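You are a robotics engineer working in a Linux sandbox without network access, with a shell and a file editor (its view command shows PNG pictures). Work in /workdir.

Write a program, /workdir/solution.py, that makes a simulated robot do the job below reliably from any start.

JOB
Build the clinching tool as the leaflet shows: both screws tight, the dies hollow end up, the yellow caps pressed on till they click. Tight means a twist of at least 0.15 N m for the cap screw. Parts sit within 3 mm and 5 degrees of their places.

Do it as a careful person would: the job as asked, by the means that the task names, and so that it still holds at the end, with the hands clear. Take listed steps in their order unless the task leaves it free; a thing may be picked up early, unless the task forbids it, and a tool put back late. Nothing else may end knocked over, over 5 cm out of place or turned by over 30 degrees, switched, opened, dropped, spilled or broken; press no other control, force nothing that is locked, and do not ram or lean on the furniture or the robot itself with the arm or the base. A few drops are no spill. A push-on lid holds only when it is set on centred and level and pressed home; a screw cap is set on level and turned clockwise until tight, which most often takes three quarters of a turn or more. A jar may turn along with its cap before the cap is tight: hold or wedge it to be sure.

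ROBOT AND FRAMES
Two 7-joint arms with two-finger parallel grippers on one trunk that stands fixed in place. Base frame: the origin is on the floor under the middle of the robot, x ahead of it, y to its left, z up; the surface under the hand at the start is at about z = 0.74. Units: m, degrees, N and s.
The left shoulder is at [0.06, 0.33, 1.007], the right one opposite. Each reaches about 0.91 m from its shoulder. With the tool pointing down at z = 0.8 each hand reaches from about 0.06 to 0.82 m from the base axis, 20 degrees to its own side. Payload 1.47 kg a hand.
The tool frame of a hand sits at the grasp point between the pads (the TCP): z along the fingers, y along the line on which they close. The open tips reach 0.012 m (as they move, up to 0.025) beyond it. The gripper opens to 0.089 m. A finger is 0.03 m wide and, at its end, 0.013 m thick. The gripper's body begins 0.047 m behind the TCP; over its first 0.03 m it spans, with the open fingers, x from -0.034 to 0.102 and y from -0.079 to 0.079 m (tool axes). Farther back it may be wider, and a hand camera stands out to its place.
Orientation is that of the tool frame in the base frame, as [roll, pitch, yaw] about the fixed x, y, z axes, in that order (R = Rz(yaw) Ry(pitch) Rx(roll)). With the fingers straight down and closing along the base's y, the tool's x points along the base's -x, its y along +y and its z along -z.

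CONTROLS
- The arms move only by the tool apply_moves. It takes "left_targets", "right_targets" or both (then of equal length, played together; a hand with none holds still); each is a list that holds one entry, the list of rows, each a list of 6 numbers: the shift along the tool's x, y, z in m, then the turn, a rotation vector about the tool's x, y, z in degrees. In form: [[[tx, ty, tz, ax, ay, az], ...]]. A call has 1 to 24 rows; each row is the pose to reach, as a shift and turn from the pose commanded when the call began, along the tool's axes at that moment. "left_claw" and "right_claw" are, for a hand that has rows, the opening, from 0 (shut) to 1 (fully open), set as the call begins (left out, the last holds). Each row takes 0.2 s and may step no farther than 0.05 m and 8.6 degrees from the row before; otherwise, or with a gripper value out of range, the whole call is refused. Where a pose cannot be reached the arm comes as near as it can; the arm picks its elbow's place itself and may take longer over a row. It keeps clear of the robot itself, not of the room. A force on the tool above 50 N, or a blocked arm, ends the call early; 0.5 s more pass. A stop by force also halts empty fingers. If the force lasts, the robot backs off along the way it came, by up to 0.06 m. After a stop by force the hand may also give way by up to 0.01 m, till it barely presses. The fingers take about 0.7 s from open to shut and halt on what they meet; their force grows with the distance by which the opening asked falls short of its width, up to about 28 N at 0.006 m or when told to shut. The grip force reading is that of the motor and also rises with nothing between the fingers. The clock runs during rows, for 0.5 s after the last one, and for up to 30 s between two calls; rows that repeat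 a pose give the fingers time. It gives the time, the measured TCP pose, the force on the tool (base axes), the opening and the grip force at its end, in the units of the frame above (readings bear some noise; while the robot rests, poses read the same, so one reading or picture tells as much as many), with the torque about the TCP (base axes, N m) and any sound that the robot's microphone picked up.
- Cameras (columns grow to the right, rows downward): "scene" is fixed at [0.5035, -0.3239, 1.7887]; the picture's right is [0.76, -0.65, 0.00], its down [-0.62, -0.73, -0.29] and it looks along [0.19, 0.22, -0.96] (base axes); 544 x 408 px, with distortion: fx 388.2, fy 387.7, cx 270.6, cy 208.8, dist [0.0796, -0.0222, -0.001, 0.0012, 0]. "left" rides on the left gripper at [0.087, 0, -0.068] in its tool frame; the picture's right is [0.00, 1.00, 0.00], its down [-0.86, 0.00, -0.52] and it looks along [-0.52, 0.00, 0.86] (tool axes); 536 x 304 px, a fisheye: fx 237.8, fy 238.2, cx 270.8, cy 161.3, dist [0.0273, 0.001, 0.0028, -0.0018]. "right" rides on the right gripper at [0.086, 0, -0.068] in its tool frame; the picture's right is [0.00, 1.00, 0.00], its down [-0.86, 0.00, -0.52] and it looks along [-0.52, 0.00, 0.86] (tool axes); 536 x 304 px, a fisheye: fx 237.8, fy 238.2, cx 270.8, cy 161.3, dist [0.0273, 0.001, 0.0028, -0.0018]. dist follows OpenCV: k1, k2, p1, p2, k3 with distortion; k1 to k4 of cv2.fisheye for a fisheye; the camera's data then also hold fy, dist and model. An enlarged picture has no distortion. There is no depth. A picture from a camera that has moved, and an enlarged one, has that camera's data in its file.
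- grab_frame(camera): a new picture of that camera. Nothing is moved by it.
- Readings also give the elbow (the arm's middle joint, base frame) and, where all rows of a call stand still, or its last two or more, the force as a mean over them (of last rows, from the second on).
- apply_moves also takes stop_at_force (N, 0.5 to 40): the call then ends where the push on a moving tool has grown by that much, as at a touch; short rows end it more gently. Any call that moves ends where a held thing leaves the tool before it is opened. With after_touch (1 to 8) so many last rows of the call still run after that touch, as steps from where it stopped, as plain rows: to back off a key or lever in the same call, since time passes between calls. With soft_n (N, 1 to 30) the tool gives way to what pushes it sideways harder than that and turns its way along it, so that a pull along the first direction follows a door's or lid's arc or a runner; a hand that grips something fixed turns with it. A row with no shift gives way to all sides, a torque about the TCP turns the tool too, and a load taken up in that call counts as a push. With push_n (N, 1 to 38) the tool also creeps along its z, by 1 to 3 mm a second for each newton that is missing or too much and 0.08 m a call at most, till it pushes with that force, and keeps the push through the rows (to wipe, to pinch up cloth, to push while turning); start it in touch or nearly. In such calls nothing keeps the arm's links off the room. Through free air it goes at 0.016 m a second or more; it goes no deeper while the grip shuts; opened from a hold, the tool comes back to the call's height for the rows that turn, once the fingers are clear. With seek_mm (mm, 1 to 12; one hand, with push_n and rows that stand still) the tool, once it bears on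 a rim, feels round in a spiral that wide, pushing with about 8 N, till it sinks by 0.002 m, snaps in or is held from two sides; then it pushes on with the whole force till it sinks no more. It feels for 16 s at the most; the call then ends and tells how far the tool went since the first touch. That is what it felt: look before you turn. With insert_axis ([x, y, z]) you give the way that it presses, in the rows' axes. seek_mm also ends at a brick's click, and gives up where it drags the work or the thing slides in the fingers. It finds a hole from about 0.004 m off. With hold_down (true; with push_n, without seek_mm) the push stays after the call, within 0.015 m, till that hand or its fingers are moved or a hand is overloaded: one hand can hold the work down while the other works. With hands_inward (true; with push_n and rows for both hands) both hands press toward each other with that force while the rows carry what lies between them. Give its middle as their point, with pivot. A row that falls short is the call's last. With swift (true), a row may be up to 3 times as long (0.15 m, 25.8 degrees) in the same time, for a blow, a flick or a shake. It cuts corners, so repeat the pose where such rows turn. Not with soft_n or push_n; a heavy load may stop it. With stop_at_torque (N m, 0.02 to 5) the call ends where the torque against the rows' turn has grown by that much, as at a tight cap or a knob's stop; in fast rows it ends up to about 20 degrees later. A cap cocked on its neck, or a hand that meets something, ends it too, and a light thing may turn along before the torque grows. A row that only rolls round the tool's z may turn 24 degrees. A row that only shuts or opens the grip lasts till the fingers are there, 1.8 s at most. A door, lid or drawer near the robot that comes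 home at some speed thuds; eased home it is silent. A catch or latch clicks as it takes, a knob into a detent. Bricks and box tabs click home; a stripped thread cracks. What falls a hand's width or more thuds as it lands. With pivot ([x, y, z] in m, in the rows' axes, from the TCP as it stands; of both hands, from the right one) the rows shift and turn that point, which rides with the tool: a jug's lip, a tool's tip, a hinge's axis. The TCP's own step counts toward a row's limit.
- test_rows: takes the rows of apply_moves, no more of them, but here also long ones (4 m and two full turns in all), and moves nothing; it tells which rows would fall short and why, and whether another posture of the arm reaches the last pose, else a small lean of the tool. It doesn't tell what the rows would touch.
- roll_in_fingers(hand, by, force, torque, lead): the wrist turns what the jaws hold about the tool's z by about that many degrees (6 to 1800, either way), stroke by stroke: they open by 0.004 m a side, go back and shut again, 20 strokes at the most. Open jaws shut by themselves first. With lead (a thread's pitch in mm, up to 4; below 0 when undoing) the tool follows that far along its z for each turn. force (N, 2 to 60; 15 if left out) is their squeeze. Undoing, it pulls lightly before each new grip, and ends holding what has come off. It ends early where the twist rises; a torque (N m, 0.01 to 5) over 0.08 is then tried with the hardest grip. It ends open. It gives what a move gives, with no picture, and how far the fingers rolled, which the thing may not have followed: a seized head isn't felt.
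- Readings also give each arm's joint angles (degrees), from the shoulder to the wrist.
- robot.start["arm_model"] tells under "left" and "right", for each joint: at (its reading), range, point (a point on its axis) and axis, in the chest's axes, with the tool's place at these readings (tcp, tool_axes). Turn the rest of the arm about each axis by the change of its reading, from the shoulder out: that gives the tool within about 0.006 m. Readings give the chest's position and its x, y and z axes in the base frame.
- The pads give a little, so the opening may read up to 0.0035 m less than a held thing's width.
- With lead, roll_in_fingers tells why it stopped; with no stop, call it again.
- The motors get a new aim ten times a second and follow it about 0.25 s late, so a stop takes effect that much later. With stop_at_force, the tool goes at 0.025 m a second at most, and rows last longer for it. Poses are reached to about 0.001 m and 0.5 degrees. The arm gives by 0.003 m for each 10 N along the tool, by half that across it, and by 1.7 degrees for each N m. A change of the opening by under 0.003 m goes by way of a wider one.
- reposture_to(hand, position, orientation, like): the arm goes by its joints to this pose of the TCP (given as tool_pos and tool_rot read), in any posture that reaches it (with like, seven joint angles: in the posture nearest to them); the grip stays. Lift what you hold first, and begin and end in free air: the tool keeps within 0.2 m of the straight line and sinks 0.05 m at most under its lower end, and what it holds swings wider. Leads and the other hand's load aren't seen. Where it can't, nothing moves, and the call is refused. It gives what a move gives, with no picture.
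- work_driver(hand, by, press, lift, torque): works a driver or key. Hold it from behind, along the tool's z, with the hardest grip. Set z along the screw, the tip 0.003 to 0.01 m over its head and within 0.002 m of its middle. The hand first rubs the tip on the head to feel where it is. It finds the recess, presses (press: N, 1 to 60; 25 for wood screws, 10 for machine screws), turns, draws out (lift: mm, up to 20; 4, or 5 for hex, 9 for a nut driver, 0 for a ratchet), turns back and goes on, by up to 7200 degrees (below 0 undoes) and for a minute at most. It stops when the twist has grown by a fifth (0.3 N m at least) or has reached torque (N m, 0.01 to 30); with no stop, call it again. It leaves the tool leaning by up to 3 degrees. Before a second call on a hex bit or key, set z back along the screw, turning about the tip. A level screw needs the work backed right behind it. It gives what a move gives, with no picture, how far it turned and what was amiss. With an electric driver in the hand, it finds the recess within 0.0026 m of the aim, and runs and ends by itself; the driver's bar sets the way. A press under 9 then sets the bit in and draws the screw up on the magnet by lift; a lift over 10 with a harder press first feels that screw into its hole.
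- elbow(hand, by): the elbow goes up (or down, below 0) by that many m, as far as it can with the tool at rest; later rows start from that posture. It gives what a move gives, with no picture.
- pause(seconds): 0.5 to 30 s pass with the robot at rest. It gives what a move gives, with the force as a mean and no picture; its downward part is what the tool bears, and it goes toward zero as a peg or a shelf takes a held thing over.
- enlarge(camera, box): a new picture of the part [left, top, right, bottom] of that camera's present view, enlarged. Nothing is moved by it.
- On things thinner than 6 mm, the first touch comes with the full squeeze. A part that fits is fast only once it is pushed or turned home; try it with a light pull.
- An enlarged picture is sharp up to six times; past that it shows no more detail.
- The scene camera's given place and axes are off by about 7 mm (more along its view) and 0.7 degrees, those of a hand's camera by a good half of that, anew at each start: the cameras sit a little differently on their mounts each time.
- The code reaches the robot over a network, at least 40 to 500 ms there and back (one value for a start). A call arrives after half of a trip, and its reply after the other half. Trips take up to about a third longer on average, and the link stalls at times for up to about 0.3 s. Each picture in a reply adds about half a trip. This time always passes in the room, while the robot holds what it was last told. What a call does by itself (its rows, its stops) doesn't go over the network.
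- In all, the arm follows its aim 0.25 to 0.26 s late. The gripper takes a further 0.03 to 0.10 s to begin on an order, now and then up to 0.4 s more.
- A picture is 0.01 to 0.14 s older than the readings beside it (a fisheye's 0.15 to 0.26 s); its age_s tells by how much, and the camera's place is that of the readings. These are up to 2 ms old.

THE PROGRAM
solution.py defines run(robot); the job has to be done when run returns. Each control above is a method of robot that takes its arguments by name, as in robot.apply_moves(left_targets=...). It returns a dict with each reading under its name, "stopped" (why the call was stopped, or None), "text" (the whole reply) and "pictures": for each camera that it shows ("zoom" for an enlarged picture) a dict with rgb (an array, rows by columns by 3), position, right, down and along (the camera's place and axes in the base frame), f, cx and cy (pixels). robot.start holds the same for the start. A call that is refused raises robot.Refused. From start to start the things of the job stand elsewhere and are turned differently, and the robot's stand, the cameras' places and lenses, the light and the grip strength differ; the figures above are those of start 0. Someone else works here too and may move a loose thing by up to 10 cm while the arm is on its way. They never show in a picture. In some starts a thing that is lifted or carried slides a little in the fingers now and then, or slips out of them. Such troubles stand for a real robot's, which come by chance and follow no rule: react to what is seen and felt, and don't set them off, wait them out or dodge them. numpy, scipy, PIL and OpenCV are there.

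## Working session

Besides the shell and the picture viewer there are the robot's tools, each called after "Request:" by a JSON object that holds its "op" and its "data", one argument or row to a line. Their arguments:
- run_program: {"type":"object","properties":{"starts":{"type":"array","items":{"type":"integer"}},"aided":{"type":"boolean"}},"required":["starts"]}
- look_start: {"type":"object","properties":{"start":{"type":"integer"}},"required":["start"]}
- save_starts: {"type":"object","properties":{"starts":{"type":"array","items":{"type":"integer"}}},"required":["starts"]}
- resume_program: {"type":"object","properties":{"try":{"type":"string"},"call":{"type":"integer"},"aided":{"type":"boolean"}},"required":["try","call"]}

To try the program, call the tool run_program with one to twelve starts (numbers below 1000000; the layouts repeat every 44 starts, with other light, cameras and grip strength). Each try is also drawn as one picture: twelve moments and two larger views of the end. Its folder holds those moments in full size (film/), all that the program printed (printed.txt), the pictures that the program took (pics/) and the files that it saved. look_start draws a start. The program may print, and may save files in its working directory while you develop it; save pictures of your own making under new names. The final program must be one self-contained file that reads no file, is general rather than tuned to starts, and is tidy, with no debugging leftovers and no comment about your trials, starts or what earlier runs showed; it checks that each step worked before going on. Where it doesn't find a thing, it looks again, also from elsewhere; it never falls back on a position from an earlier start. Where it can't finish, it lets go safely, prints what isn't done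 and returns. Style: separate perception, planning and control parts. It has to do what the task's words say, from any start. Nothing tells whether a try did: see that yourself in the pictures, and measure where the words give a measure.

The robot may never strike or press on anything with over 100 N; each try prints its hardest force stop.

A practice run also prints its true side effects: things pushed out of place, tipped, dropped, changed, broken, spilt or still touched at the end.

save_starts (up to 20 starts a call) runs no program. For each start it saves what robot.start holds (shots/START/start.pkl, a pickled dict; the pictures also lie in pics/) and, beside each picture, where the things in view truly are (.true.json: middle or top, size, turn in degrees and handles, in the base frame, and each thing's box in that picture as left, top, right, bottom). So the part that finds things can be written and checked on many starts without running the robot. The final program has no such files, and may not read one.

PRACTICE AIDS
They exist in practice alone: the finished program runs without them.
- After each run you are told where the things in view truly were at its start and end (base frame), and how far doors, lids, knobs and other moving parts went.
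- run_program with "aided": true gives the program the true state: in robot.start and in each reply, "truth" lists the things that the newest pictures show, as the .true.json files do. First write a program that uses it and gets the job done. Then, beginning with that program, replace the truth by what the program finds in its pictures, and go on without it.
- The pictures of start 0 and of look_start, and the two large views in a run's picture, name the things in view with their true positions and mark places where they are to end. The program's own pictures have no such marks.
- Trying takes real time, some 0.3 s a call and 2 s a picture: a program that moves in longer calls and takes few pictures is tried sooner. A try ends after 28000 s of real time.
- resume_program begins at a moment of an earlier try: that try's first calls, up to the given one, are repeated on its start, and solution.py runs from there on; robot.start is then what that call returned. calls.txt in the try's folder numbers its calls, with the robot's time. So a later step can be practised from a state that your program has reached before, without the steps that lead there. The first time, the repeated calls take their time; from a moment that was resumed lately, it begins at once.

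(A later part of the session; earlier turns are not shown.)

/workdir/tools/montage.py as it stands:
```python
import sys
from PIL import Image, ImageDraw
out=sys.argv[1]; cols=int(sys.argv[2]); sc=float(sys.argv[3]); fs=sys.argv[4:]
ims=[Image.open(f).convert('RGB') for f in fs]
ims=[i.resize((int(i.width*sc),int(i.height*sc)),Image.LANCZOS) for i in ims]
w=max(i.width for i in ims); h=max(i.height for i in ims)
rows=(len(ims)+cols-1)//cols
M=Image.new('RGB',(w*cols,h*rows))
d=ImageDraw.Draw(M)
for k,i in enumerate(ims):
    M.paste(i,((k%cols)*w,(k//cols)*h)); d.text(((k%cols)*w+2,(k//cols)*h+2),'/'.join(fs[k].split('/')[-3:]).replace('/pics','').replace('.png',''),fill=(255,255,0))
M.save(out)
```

```bash
cd /workdir; D=$(ls -d runs/*|tail -1); echo $D; cat $D/printed.txt | cut -c1-260 | head -45; python3 tools/montage.py tmp/a.png 4 0.7 $D/pics/*zoom.png
```

```text
runs/008_start14
[16.7, 19.3, 19.3, 120.1, -9.7, 42.1, -27.6]
go  1 l t79 0.4699 0.0404 0.8167 e 0.0 0.0 0.7 | 0.0 0.0 0.0 F -0.5 2.5 2.1 T 0.06 0.00 -0.03 g 11.7 28  
spin j7=-119 l t87 0.4701 0.0400 0.8145 e 0.2 -0.4 -0.6 | -0.4 -0.3 -0.3 F 3.5 0.0 0.0 T -0.02 -0.07 -0.02 g 13.0 28  
spin j7=-124 l t96 0.4703 0.0398 0.8139 e 0.4 -0.6 -0.4 | -0.1 -0.2 -0.3 F 3.8 1.1 -0.2 T 0.02 -0.07 -0.02 g 13.2 28  
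spin j7=-125 l t104 0.4698 0.0401 0.8135 e -0.1 -0.3 0.1 | -0.1 0.0 -0.1 F 0.5 0.9 -0.1 T -0.02 -0.06 -0.01 g 11.5 28  
spin j7=-124 l t113 0.4700 0.0398 0.8123 e 0.1 -0.6 -0.2 | -0.2 -0.2 0.2 F -0.6 -0.2 -0.7 T 0.01 -0.08 -0.09 g 11.7 28  
spin j7=-125 l t122 0.4694 0.0398 0.8114 e -0.5 -0.6 -0.3 | -0.1 -0.2 0.0 F -0.3 2.1 2.4 T 0.03 -0.02 0.01 g 11.1 28  
spin j7=-99 l t130 0.4696 0.0397 0.8109 e -0.3 -0.7 0.1 | -0.2 -0.2 28.0 F 0.4 -1.4 -0.1 T 0.04 0.00 0.04 g 11.5 28 stopped in row 12 (left hand): the torque grew by the amount asked; the commanded pose is  
pause l t131 0.4696 0.0397 0.8109 e -0.3 -0.7 0.1 | -0.1 0.1 -0.0 F -1.6 -1.1 0.6 T 0.02 0.00 0.02 g 11.5 28  
spin j7=-103 l t133 0.4698 0.0399 0.8109 e -0.1 -0.5 0.1 | -0.1 0.1 0.4 F -0.1 0.4 -0.3 T 0.00 0.03 0.13 g 12.0 28  
spin j7=-106 l t135 0.4697 0.0398 0.8109 e -0.2 -0.6 0.1 | -0.1 0.1 0.2 F -0.9 0.6 0.2 T 0.01 0.01 0.11 g 12.3 28  
spin j7=-110 l t136 0.4700 0.0400 0.8109 e 0.1 -0.4 0.1 | -0.2 0.0 0.4 F -0.4 0.1 -0.4 T -0.01 -0.03 0.13 g 12.3 28  
  trimmed [0.9, 0.8] [ 0.  -0.8  0.9]
go lift 1 l t153 0.5095 0.2253 0.8153 e -1.0 0.8 -0.4 | -0.1 0.1 0.2 F 0.4 -0.5 -0.2 T 0.00 -0.01 -0.01 g 15.9 28  
  trimmed [0.9, 0.6, 0.8, 0.7] [ 0.3  0.  -0.7]
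go  21 l t168 0.4709 0.0132 0.8278 e 0.6 -1.5 21.9 | -0.1 0.2 0.2 F -0.3 1.0 -0.1 T 0.05 -0.03 0.02 g 15.9 28 stopped in row 5 (left hand): F's line, as far along as th 
mouth 0.8286987086650811 bottom 0.8106987086650811
push l t170 0.4705 0.0132 0.8099 e -0.4 0.0 -17.9 | 0.0 0.0 0.0 F -4.8 5.3 14.5 T 0.10 0.13 -0.01 g 15.7 28  
go pull 1 l t172 0.4705 0.0133 0.8099 e 0.0 0.1 -6.0 | 0.0 0.0 0.0 F -1.4 0.6 4.3 T -0.01 0.02 0.00 g 15.7 28  
go back 1 l t173 0.4705 0.0132 0.8098 e 0.0 0.0 -0.1 | 0.0 -0.0 0.1 F -3.4 6.1 12.9 T 0.10 0.11 -0.02 g 15.7 28  
go claw 1 l t176 0.4702 0.0133 0.8099 e -0.3 0.1 0.0 | 0.0 0.0 0.0 F 0.0 0.6 0.5 T -0.03 -0.01 -0.02 g 29.6 0  
go  2 l t177 0.4691 0.0129 0.8533 e -1.4 -0.3 -6.6 | -0.1 -0.0 0.0 F 1.1 -0.6 1.1 T 0.00 -0.04 -0.01 g 29.6 0  
  trimmed [0.7, 0.7] [ 0.5  0.4 -0.8]
go lift 1 l t190 0.6149 0.4884 0.8654 e 0.3 -0.3 -5.6 | 0.1 -0.3 -0.1 F 0.0 0.3 -2.2 T -0.02 0.02 0.00 g 16.0 28  
  trimmed [1.8, 1.4, 0.6, 0.5] [ 0.1 -1.1 -0.9]
go  22 l t207 0.4699 0.0839 0.8390 e -0.8 -0.1 -3.5 | 0.2 -0.1 -0.0 F 0.7 0.2 -1.7 T -0.02 0.00 0.03 g 16.0 28 stopped in row 22 (left hand): F's line, as far along as t 
mouth 0.8592997969586297 bottom 0.8392997969586297
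push l t210 0.4715 0.0830 0.8389 e 1.6 -0.9 -0.1 | -0.1 -0.1 -0.0 F -4.5 1.1 13.3 T 0.01 0.17 0.07 g 16.0 28  
push l t212 0.4724 0.0817 0.8294 e 0.9 -1.3 -9.5 | -0.1 -0.3 0.1 F -5.5 1.7 17.2 T 0.07 0.18 0.13 g 16.0 27  
go pull 1 l t214 0.4706 0.0830 0.8300 e -1.8 1.3 -8.4 | -0.2 0.2 -0.1 F 0.7 -1.1 -0.5 T -0.12 -0.04 0.03 g 15.8 28  
go back 1 l t215 0.4716 0.0818 0.8295 e -0.8 0.1 -2.9 | -0.1 0.2 -0.1 F -1.8 -1.8 9.1 T -0.03 0.14 0.04 g 16.1 28  
go claw 1 l t218 0.4715 0.0818 0.8295 e -0.9 0.1 -2.9 | -0.1 0.2 -0.1 F 0.9 0.5 0.2 T -0.01 0.00 0.03 g 35.0 0  
go  2 l t219 0.4706 0.0850 0.8921 e -1.8 3.3 -10.3 | -0.1 0.2 -0.1 F -0.1 0.5 -0.3 T 0.00 0.01 -0.02 g 35.0 0  
go  7 l t221 0.4009 0.3023 0.9892 e 0.9 2.3 -10.8 | -0.1 0.4 0.0 F 0.1 0.3 -0.4 T 0.03 0.02 0.02 g 35.0 0  
go  11 r t225 0.3495 -0.2001 1.0000 e -0.5 -0.1 0.0 | 0.1 -0.1 -0.1 F 0.3 0.3 -1.3 T -0.01 -0.02 0.01 g 88.8 0  
  trimmed [0.9, 1.1] [ 0.2 -0.7 -0.2]
go lift 1 r t237 0.3317 -0.0495 0.8140 e 0.4 1.3 0.4 | 0.2 0.1 -0.0 F -0.2 -0.2 -0.4 T 0.00 0.00 0.03 g 30.5 28  
  trimmed [1.5, 0.5, 0.3, 0.3] [ 0.1 -0.  -0.4]
go  22 r t255 0.4701 0.0844 0.8145 e 0.9 0.9 6.4 | -0.1 0.1 -0.0 F 0.1 -0.4 0.2 T -0.01 -0.04 -0.05 g 30.5 28 stopped in row 22 (right hand): F's line, as far along as  
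mouth 0.8933010744049819 bottom 0.8143010744049819
push r t258 0.4703 0.0844 0.8144 e 0.2 0.0 -0.1 | 0.3 -0.1 0.1 F -3.7 -5.4 15.3 T -0.07 0.15 0.03 g 30.5 28  
go pull 1 r t259 0.4697 0.0836 0.8145 e -0.6 -0.8 -8.9 | -0.1 0.1 0.0 F -0.4 0.1 1.5 T -0.01 0.01 0.00 g 30.5 28  
go back 1 r t261 0.4703 0.0841 0.8144 e 0.0 -0.3 -3.0 | -0.0 -0.0 -0.0 F -2.0 -3.0 9.2 T -0.05 0.10 0.07 g 30.5 28  
go claw 1 r t263 0.4702 0.0840 0.8144 e -0.1 -0.4 -3.0 | -0.0 -0.0 -0.0 F -0.4 0.8 1.0 T 0.00 0.00 0.02 g 49.9 0  
go  3 r t265 0.4693 0.0824 0.9095 e -1.0 -2.0 -7.9 | 0.1 -0.0 -0.1 F -0.3 0.4 -0.2 T 0.00 0.01 -0.02 g 49.9 0  
```

```bash
cd /workdir; ls; ls tools runs shots; cat tools/explib.py; cat tools/meas.py
```

```text
pics
runs
shots
solution.py
start0
tmp
tools
runs:
002_start0
003_start1
003_start14
004_start14
005_start14
006_start14
007_start14
008_start14

shots:
0
1
10
11
12
13
14
15
16
17
18
19
2
3
4
5
6
7
8
9

tools:
explib.py
meas.py
montage.py
tab.py
import numpy as np, time, os, pickle
from scipy.spatial.transform import Rotation as Rot
def pose(r,h):
    return np.array(r[h+'_tool_pos']), Rot.from_euler('xyz',r[h+'_tool_rot'],degrees=True).as_matrix()
def ori(yaw,tilt=0):
    return (Rot.from_euler('z',yaw,degrees=True)*Rot.from_euler('x',180,degrees=True)*Rot.from_euler('y',tilt,degrees=True)).as_matrix()
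CAM=np.array([0.087,0,-0.068]); ALONG=np.array([-0.517,0,0.856])
class X:
    def __init__(s,robot):
        s.robot=robot; s.r=robot.start; s.cmd={h:pose(s.r,h) for h in('left','right')}; s.log=[]
    def rep(s,h,p,R):
        s.r=s.robot.reposture_to(hand=h,position=list(p),orientation=list(Rot.from_matrix(R).as_euler('xyz',degrees=True)))
        s.cmd[h]=(np.array(p),R)
    def go(s,h,p,R=None,claw=None,hold=0,step=0.04,tag='',**kw):
        p0,R0=s.cmd[h]; p=np.array(p,float)
        if R is None: R=R0
        d=R0.T@(p-p0); w=Rot.from_matrix(R0.T@R).as_rotvec(degrees=True)
        n=min(24-hold,max(1,int(np.ceil(max(np.linalg.norm(d)/step,np.linalg.norm(w)/8)))))
        rows=[list(d*k/n)+list(w*k/n) for k in range(1,n+1)]
        rows+=[rows[-1]]*hold
        a={h+'_targets':[rows]}
        if claw is not None: a[h+'_claw']=claw
        s.r=r=s.robot.apply_moves(**a,**kw)
        s.cmd[h]=(p,R)
        s.show(h,'go %s %d'%(tag,n))
        if r['stopped']: s.cmd[h]=pose(r,h)
        return r
    def show(s,h,tag):
        r=s.r; p,R=s.cmd[h]; p1,R1=pose(r,h)
        extra={k:v for k,v in r.items() if not k.startswith(('left_','right_','chest')) and k not in('text','truth','pictures','clock','stopped')}
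        print(tag,h[0],'t',r['clock'],'pos',p1,'err',np.round((p1-p)*1000,1),np.round(Rot.from_matrix(R1@R.T).as_rotvec(degrees=True),2),'F',r[h+'_wrist_force'],r[h+'_ft_torque'],'gap',r[h+'_finger_gap'],r[h+'_grasp_force'],r['stopped'] or '',extra or '')
        s.log.append((tag,h,p,R,{k:v for k,v in r.items() if k!='pictures'}))
    def pause(s,h,t):
        s.r=s.robot.pause(seconds=t); s.show(h,'pause')
    def view(s,h,target,yaw,tilt,dist,half=90,tag=''):
        R=ori(yaw,tilt); p=np.array(target)-dist*R@ALONG-R@CAM
        s.go(h,p,R,hold=2,tag=tag)
        return s.zoom(h,[270-half,161-half,270+half,161+half],tag)
    def zoom(s,h,box,tag=''):
        q=s.robot.enlarge(camera=h,box=box)
        s.log.append(('pic',h,tag,q['pictures']['zoom'],{k:v for k,v in s.r.items() if k!='pictures'}))
        return q
    def save(s):
        pickle.dump(s.log,open('log.pkl','wb'))
def tip(gap): return 0.012+np.sqrt(0.055**2-(gap/2-0.0089)**2)-0.042
class Y(X):
    def show(s,h,tag):
        r=s.r; p,R=s.cmd[h]; p1,R1=pose(r,h)
        extra={k:v for k,v in r.items() if not k.startswith(('left_','right_','chest')) and 'allow a turn' not in k and k not in('text','truth','pictures','clock','stopped')}
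        if any('out of reach' in k for k in extra): s.cmd[h]=pose(r,h)
        print(tag,h[0],'t%.0f'%r['clock'],'%.4f %.4f %.4f'%tuple(p1),'e %.1f %.1f %.1f'%tuple((p1-p)*1000),'| %.1f %.1f %.1f'%tuple(Rot.from_matrix(R1@R.T).as_rotvec(degrees=True)),'F %.1f %.1f %.1f'%tuple(r[h+'_wrist_force']),'T %.2f %.2f %.2f'%tuple(r[h+'_ft_torque']),'g %.1f %.0f'%(r[h+'_finger_gap']*1000,r[h+'_grasp_force']),(r['stopped'] or '')[:150].replace('the force on the tool changed by as much as was asked; the commanded pose now lies on the row','F')[:90],{k:str(v)[:150] for k,v in extra.items() if not k.startswith('stopped')} or '') if (not s.quiet or r['stopped'] or extra) else None
        s.log.append((tag,h,p,R,{k:v for k,v in r.items() if k!='pictures'}))
    quiet=False
    def trim(s,h,p,R,n=4,tol=0.00025):
        q=s.quiet; s.quiet=True; es=[]
        for k in range(n):
            p1,R1=pose(s.r,h); e=np.array(p)-p1; es.append(round(float(np.linalg.norm(e[:2]))*1000,1))
            if np.linalg.norm(e[:2])<tol and abs(e[2])<0.0006: break
            s.go(h,s.cmd[h][0]+e,R@R1.T@s.cmd[h][1],hold=1,tag=' trim%.1f'%(np.linalg.norm(e[:2])*1000))
        s.quiet=q; print('  trimmed',es,np.round((pose(s.r,h)[0]-p)*1000,1))
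    def rel(s,h,d,**kw): return s.go(h,s.cmd[h][0]+d,**kw)
    def claw(s,h,gap,hold=3): return s.rel(h,np.zeros(3),claw=gap/0.0889,hold=hold,tag='claw')
    def pick(s,h,xy,z,yaw,gap,tilt=0):
        R=ori(yaw,tilt); s.quiet=True
        p=s.cmd[h][0]; s.go(h,[p[0],p[1],0.94]); s.go(h,[*xy,0.94],R,claw=gap/0.0889)
        s.go(h,[*xy,z+0.01],hold=1); s.go(h,[*xy,z],hold=1); s.trim(h,[*xy,z],R,n=2,tol=0.0004)
        s.claw(h,0); s.pp=pose(s.r,h); s.quiet=False; s.rel(h,[0,0,0.03],hold=2,tag='lift'); s.quiet=True; s.go(h,[*xy,0.94]); s.quiet=False
    def shot(s,h,tag): s.zoom(h,[170,104,370,304],tag)
    def pushrows(s,h,n=5,**kw):
        s.r=s.robot.apply_moves(**{h+'_targets':[[[0]*6]*n]},**kw); s.show(h,'push'); s.cmd[h]=pose(s.r,h)
    def like(s,h,p,R):
        az=np.degrees(np.arctan2(p[1]-(0.33 if h=='left' else -0.33),p[0]-0.06))
        s.r=s.robot.reposture_to(hand=h,position=list(p),orientation=list(Rot.from_matrix(R).as_euler('xyz',degrees=True)),like=[-az if h=='left' else az,-15,0,115,0,80,0])
        s.cmd[h]=(np.array(p),R); print(s.r[h+'_joint angles'],s.r['clock'])

    def spin(s,h,deg,dz=0,rate=24,hold=0,**kw):
        n=int(np.ceil(abs(deg)/rate)); rows=[[0,0,dz*k/n,0,0,deg*k/n] for k in range(1,n+1)]; rows+=[rows[-1]]*hold
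        s.r=s.robot.apply_moves(**{h+'_targets':[rows]},**kw)
        p,R=s.cmd[h]; s.cmd[h]=(p+R[:,2]*dz,R@Rot.from_euler('z',deg,degrees=True).as_matrix())
        s.show(h,'spin j7=%.0f'%s.r[h+'_joint angles'][6])
        if s.r['stopped']: s.cmd[h]=(s.cmd[h][0],pose(s.r,h)[1])
    def over(s,h,p,R,up=0.003):
        s.quiet=True; s.go(h,[*p[:2],max(0.94,p[2]+0.03)],R); s.go(h,p+[0,0,up+0.01],hold=1); s.go(h,p+[0,0,up],hold=2); s.trim(h,p+[0,0,up],R); s.quiet=False
import numpy as np, pickle, cv2
from scipy.spatial.transform import Rotation as Rot
from scipy.optimize import least_squares
from scipy.ndimage import map_coordinates
def load(run):
    out=[]
    for e in pickle.load(open(f'/workdir/runs/{run}/log.pkl','rb')):
        if e[0]=='pic':
            _,h,tag,pic,r=e
            out.append(dict(h=h,tag=tag,img=pic['rgb'],R=np.stack([pic['right'],pic['down'],pic['along']],1),p=np.array(pic['position']),f=pic['f'],cx=pic['cx'],cy=pic['cy'],r=r))
    return out
def campose(v,m):
    U,_,Vt=np.linalg.svd(v['R']); R=U@Vt
    return v['p']+R@m[:3], R@Rot.from_rotvec(m[3:6]).as_matrix()
def proj(v,m,P):
    p,R=campose(v,m); Q=(P-p)@R
    f=v['f']*(1+(m[6] if len(m)>6 else 0))
    return np.stack([Q[:,0]/Q[:,2]*f+v['cx'],Q[:,1]/Q[:,2]*f+v['cy']],1)
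def bp(v,m,u,w,z):
    p,R=campose(v,m); d=R@np.array([(u-v['cx'])/v['f'],(w-v['cy'])/v['f'],1]); return p+d*(z-p[2])/d[2]

# ---- parametric shapes: lists of ('box',lo,hi) ('cyl',x,y,r,z0,z1) ('ring',x,y,z,r,facing)
def samples(shape,eye):
    P=[];T=[];F=[]
    for s in shape:
        if s[0]=='box':
            lo,hi=np.array(s[1]),np.array(s[2]); t=np.linspace(0.06,0.94,s[3] if len(s)>3 else 14)
            for a in range(3):
                b,c=(a+1)%3,(a+2)%3
                for u in (lo,hi):
                    for w in (lo,hi):
                        p=np.zeros((len(t),3)); p[:,a]=lo[a]+t*(hi[a]-lo[a]); p[:,b]=u[b]; p[:,c]=w[c]
                        P.append(p); T.append(np.tile(np.eye(3)[a],(len(t),1))); F.append(np.ones(len(t),bool))
        else:
            a=np.linspace(0,2*np.pi,32,endpoint=False); c,sn=np.cos(a),np.sin(a)
            if s[0]=='ring':
                _,x,y,z,r,fc=s; rings=[(z,(eye[2]-z)*fc>0)]
            else:
                _,x,y,r,z0,z1=s; rings=[(z0,True),(z1,True)]
            for z,ok in rings:
                P.append(np.stack([x+r*c,y+r*sn,z+0*c],1)); T.append(np.stack([-sn,c,0*c],1)); F.append(np.full(32,ok))
            if s[0]=='cyl':
                d=np.hypot(eye[0]-x,eye[1]-y); a0=np.arctan2(eye[1]-y,eye[0]-x); da=np.arccos(min(1,r/d)); t=np.linspace(0.1,0.9,12)
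                for sg in(-1,1):
                    P.append(np.stack([x+r*np.cos(a0+sg*da)+0*t,y+r*np.sin(a0+sg*da)+0*t,z0+t*(z1-z0)],1)); T.append(np.tile([0,0,1.],(12,1))); F.append(np.full(12,d>1.5*r))
    return np.concatenate(P),np.concatenate(T),np.concatenate(F)
def hidden(shape,P,eye,e=0.0002):
    D=eye-P; H=np.zeros(len(P),bool)
    with np.errstate(all='ignore'):
        for s in shape:
            if s[0]=='box':
                a=(np.array(s[1])+e-P)/D; b=(np.array(s[2])-e-P)/D
                t0=np.minimum(a,b).max(1); t1=np.maximum(a,b).min(1)
            elif s[0]=='cyl':
                _,x,y,r,z0,z1=s; Q=P[:,:2]-[x,y]; A=(D[:,:2]**2).sum(1); B=(Q*D[:,:2]).sum(1); C=(Q**2).sum(1)-(r-e)**2
                q=np.sqrt(B*B-A*C); a=(z0+e-P[:,2])/D[:,2]; b=(z1-e-P[:,2])/D[:,2]
                t0=np.maximum((-B-q)/A,np.minimum(a,b)); t1=np.minimum((-B+q)/A,np.maximum(a,b))
            else: continue
            H|=(t1>np.maximum(t0,0))
    return H
def match(v,uv,n,rad):
    if 'lin' not in v: v['lin']=cv2.GaussianBlur(v['img'].astype(np.float32),(0,0),0.8)
    s=np.arange(-rad-1,rad+1.01,0.5); t=np.stack([-n[:,1],n[:,0]],1); prof=0
    for k in(-1.5,0,1.5):
        X=(uv+k*t)[:,None]+s[None,:,None]*n[:,None]
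        prof=prof+cv2.remap(v['lin'],X[...,0].astype(np.float32),X[...,1].astype(np.float32),cv2.INTER_LINEAR,borderMode=cv2.BORDER_REPLICATE)/3
    g=np.linalg.norm(prof[:,2:]-prof[:,:-2],axis=2); s=s[1:-1]
    pk=(g[:,1:-1]>=g[:,:-2])&(g[:,1:-1]>g[:,2:])
    sc=np.where(pk,np.sqrt(g[:,1:-1])*np.exp(-0.5*(s[1:-1]/(0.8*rad))**2),0)
    j=sc.argmax(1)+1; i=np.arange(len(uv)); a,b,c=g[i,j-1],g[i,j],g[i,j+1]
    off=s[j]+0.25*(a-c)/np.minimum(a-2*b+c,-1e-6)
    return off,(sc.max(1)>0)&(b>2.5)
def fit(V,x0,shape_fn,pose_fn,mount_fn,rads=(8,5,3,2,2),prior=None,extra=None):
    x=np.array(x0,float)
    for rad in rads:
        obs=[]
        for i,v in enumerate(V):
            m=mount_fn(x,i); t,R=pose_fn(x,i); eye=(campose(v,m)[0]-t)@R; sh=shape_fn(x)
            P,T,F=samples(sh,eye); W=P@R.T+t
            uv=proj(v,m,W); d=proj(v,m,W+1e-4*T@R.T)-uv; L=np.linalg.norm(d,axis=1); d/=L[:,None]+1e-12
            ok=F&~hidden(sh,P,eye)&(uv>4).all(1)&(uv<531).all(1)&(L>0.25*np.median(L))
            n=np.stack([-d[:,1],d[:,0]],1); idx=np.nonzero(ok)[0]
            off,good=match(v,uv[idx],n[idx],rad); idx=idx[good]
            obs.append((idx,n[idx],uv[idx]+off[good,None]*n[idx],eye,uv[ok]))
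        def res(x):
            sh=shape_fn(x); out=[]
            for i,(v,(idx,n,e,eye,_)) in enumerate(zip(V,obs)):
                t,R=pose_fn(x,i); P=samples(sh,eye)[0][idx]
                out.append(((proj(v,mount_fn(x,i),P@R.T+t)-e)*n).sum(1))
            out.append((x-x0)/(0.01 if prior is None else prior))
            return np.concatenate(out)
        s=least_squares(res,x,loss='cauchy',f_scale=max(0.3,rad/6),x_scale=1e-3,max_nfev=12); x=s.x
    r=s.fun[:-len(x)]
    return x,np.median(np.abs(r))*1.48,obs
def draw(V,obs,name,cols=3,sc=1):
    ims=[]
    for v,o in zip(V,obs):
        im=cv2.resize(v['img'][...,::-1].copy(),None,fx=sc,fy=sc)
        for u in o[4]: cv2.circle(im,tuple(np.round((u+0.5)*sc-0.5).astype(int)),1,(0,0,255),-1)
        ims.append(im)
    while len(ims)%cols: ims.append(ims[0]*0)
    cv2.imwrite(name,np.vstack([np.hstack(ims[i:i+cols]) for i in range(0,len(ims),cols)]))
np.set_printoptions(precision=4,suppress=True,linewidth=170)
def fitcam(V,shape,t,R,m0,rads=(6,3,2,2),prior=(0.002,0.005)):
    """per-view camera correction, analytic"""
    out=[]
    for v in V:
        m=m0.copy()
        for rad in rads:
            p,Rc=campose(v,m); eye=(p-t)@R
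            P,T,F=samples(shape,eye); W=P@R.T+t
            uv=proj(v,m,W); d=proj(v,m,W+1e-4*T@R.T)-uv; L=np.linalg.norm(d,axis=1); d/=L[:,None]+1e-12
            ok=F&~hidden(shape,P,eye)&(uv>4).all(1)&(uv<531).all(1)&(L>0.25*np.median(L))
            n=np.stack([-d[:,1],d[:,0]],1)[ok]; W=W[ok]; uv=uv[ok]
            off,good=match(v,uv,n,rad); n,W,off=n[good],W[good],off[good]
            Q=(W-p)@Rc; a=v['f']/Q[:,2:]*np.c_[n,-(n*Q[:,:2]).sum(1)/Q[:,2]]
            J=-np.c_[a,np.cross(Q,a)]; dx=np.zeros(6); Pm=np.diag(1/np.repeat(prior,3)**2)
            for it in range(5):
                w=1/(1+((off-J@dx)/max(0.3,rad/6))**2)/0.3**2
                dx=np.linalg.solve(J.T@(J*w[:,None])+Pm,J.T@(w*off)-Pm@(m[:6]-m0[:6]))
            m[:6]+=dx
        out.append((m,np.median(np.abs(off-J@dx))*1.48))
    return out
def gnfit(V,x0,shape_fn,pose_fn,mount_fn,prior,rads=(8,5,3,2,2),vprior=(0.0004,0.0003)):
    """global params by finite differences + analytic per-view nuisance"""
    x=np.array(x0,float); nx=len(x); nv=len(V); y=np.zeros((nv,6))
    pri=np.r_[np.broadcast_to(prior,nx),np.tile(np.repeat(vprior,3),nv)]
    for rad in rads:
        Js=[];rs=[];obs=[]
        for i,v in enumerate(V):
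            def mm(x):
                m=np.array(mount_fn(x,i),float); m[:6]+=y[i]; return m
            m=mm(x); t,R=pose_fn(x,i); p,Rc=campose(v,m); eye=(p-t)@R; sh=shape_fn(x)
            P,T,F=samples(sh,eye); W=P@R.T+t
            uv=proj(v,m,W); d=proj(v,m,W+1e-4*T@R.T)-uv; L=np.linalg.norm(d,axis=1); d/=L[:,None]+1e-12
            ok=F&~hidden(sh,P,eye)&(uv>4).all(1)&(uv<531).all(1)&(L>0.25*np.median(L))
            n=np.stack([-d[:,1],d[:,0]],1); idx=np.nonzero(ok)[0]
            off,good=match(v,uv[idx],n[idx],rad); idx=idx[good]; off=off[good]; n=n[idx]
            obs.append((0,0,0,0,uv[ok]))
            J=np.zeros((len(idx),nx+6*nv))
            for k in range(nx):
                xx=x.copy(); xx[k]+=1e-6; t2,R2=pose_fn(xx,i)
                J[:,k]=((proj(v,mm(xx),samples(shape_fn(xx),eye)[0][idx]@R2.T+t2)-uv[idx])*n).sum(1)/1e-6
            Q=(W[idx]-p)@Rc; a=v['f']/Q[:,2:]*np.c_[n,-(n*Q[:,:2]).sum(1)/Q[:,2]]
            J[:,nx+6*i:nx+6*i+6]=-np.c_[a,np.cross(Q,a)]
            Js.append(J); rs.append(off)
        J=np.vstack(Js); r=np.concatenate(rs); dx=np.zeros(J.shape[1]); cur=np.r_[x-x0,y.ravel()]
        for it in range(6):
            w=1/(1+((r-J@dx)/max(0.3,rad/6))**2)/0.7**2
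            dx=np.linalg.solve(J.T@(J*w[:,None])+np.diag(1/pri**2),J.T@(w*r)-cur/pri**2)
        x+=dx[:nx]; y+=dx[nx:].reshape(-1,6)
    return x,np.median(np.abs(r-J@dx))*1.48,obs,y
```

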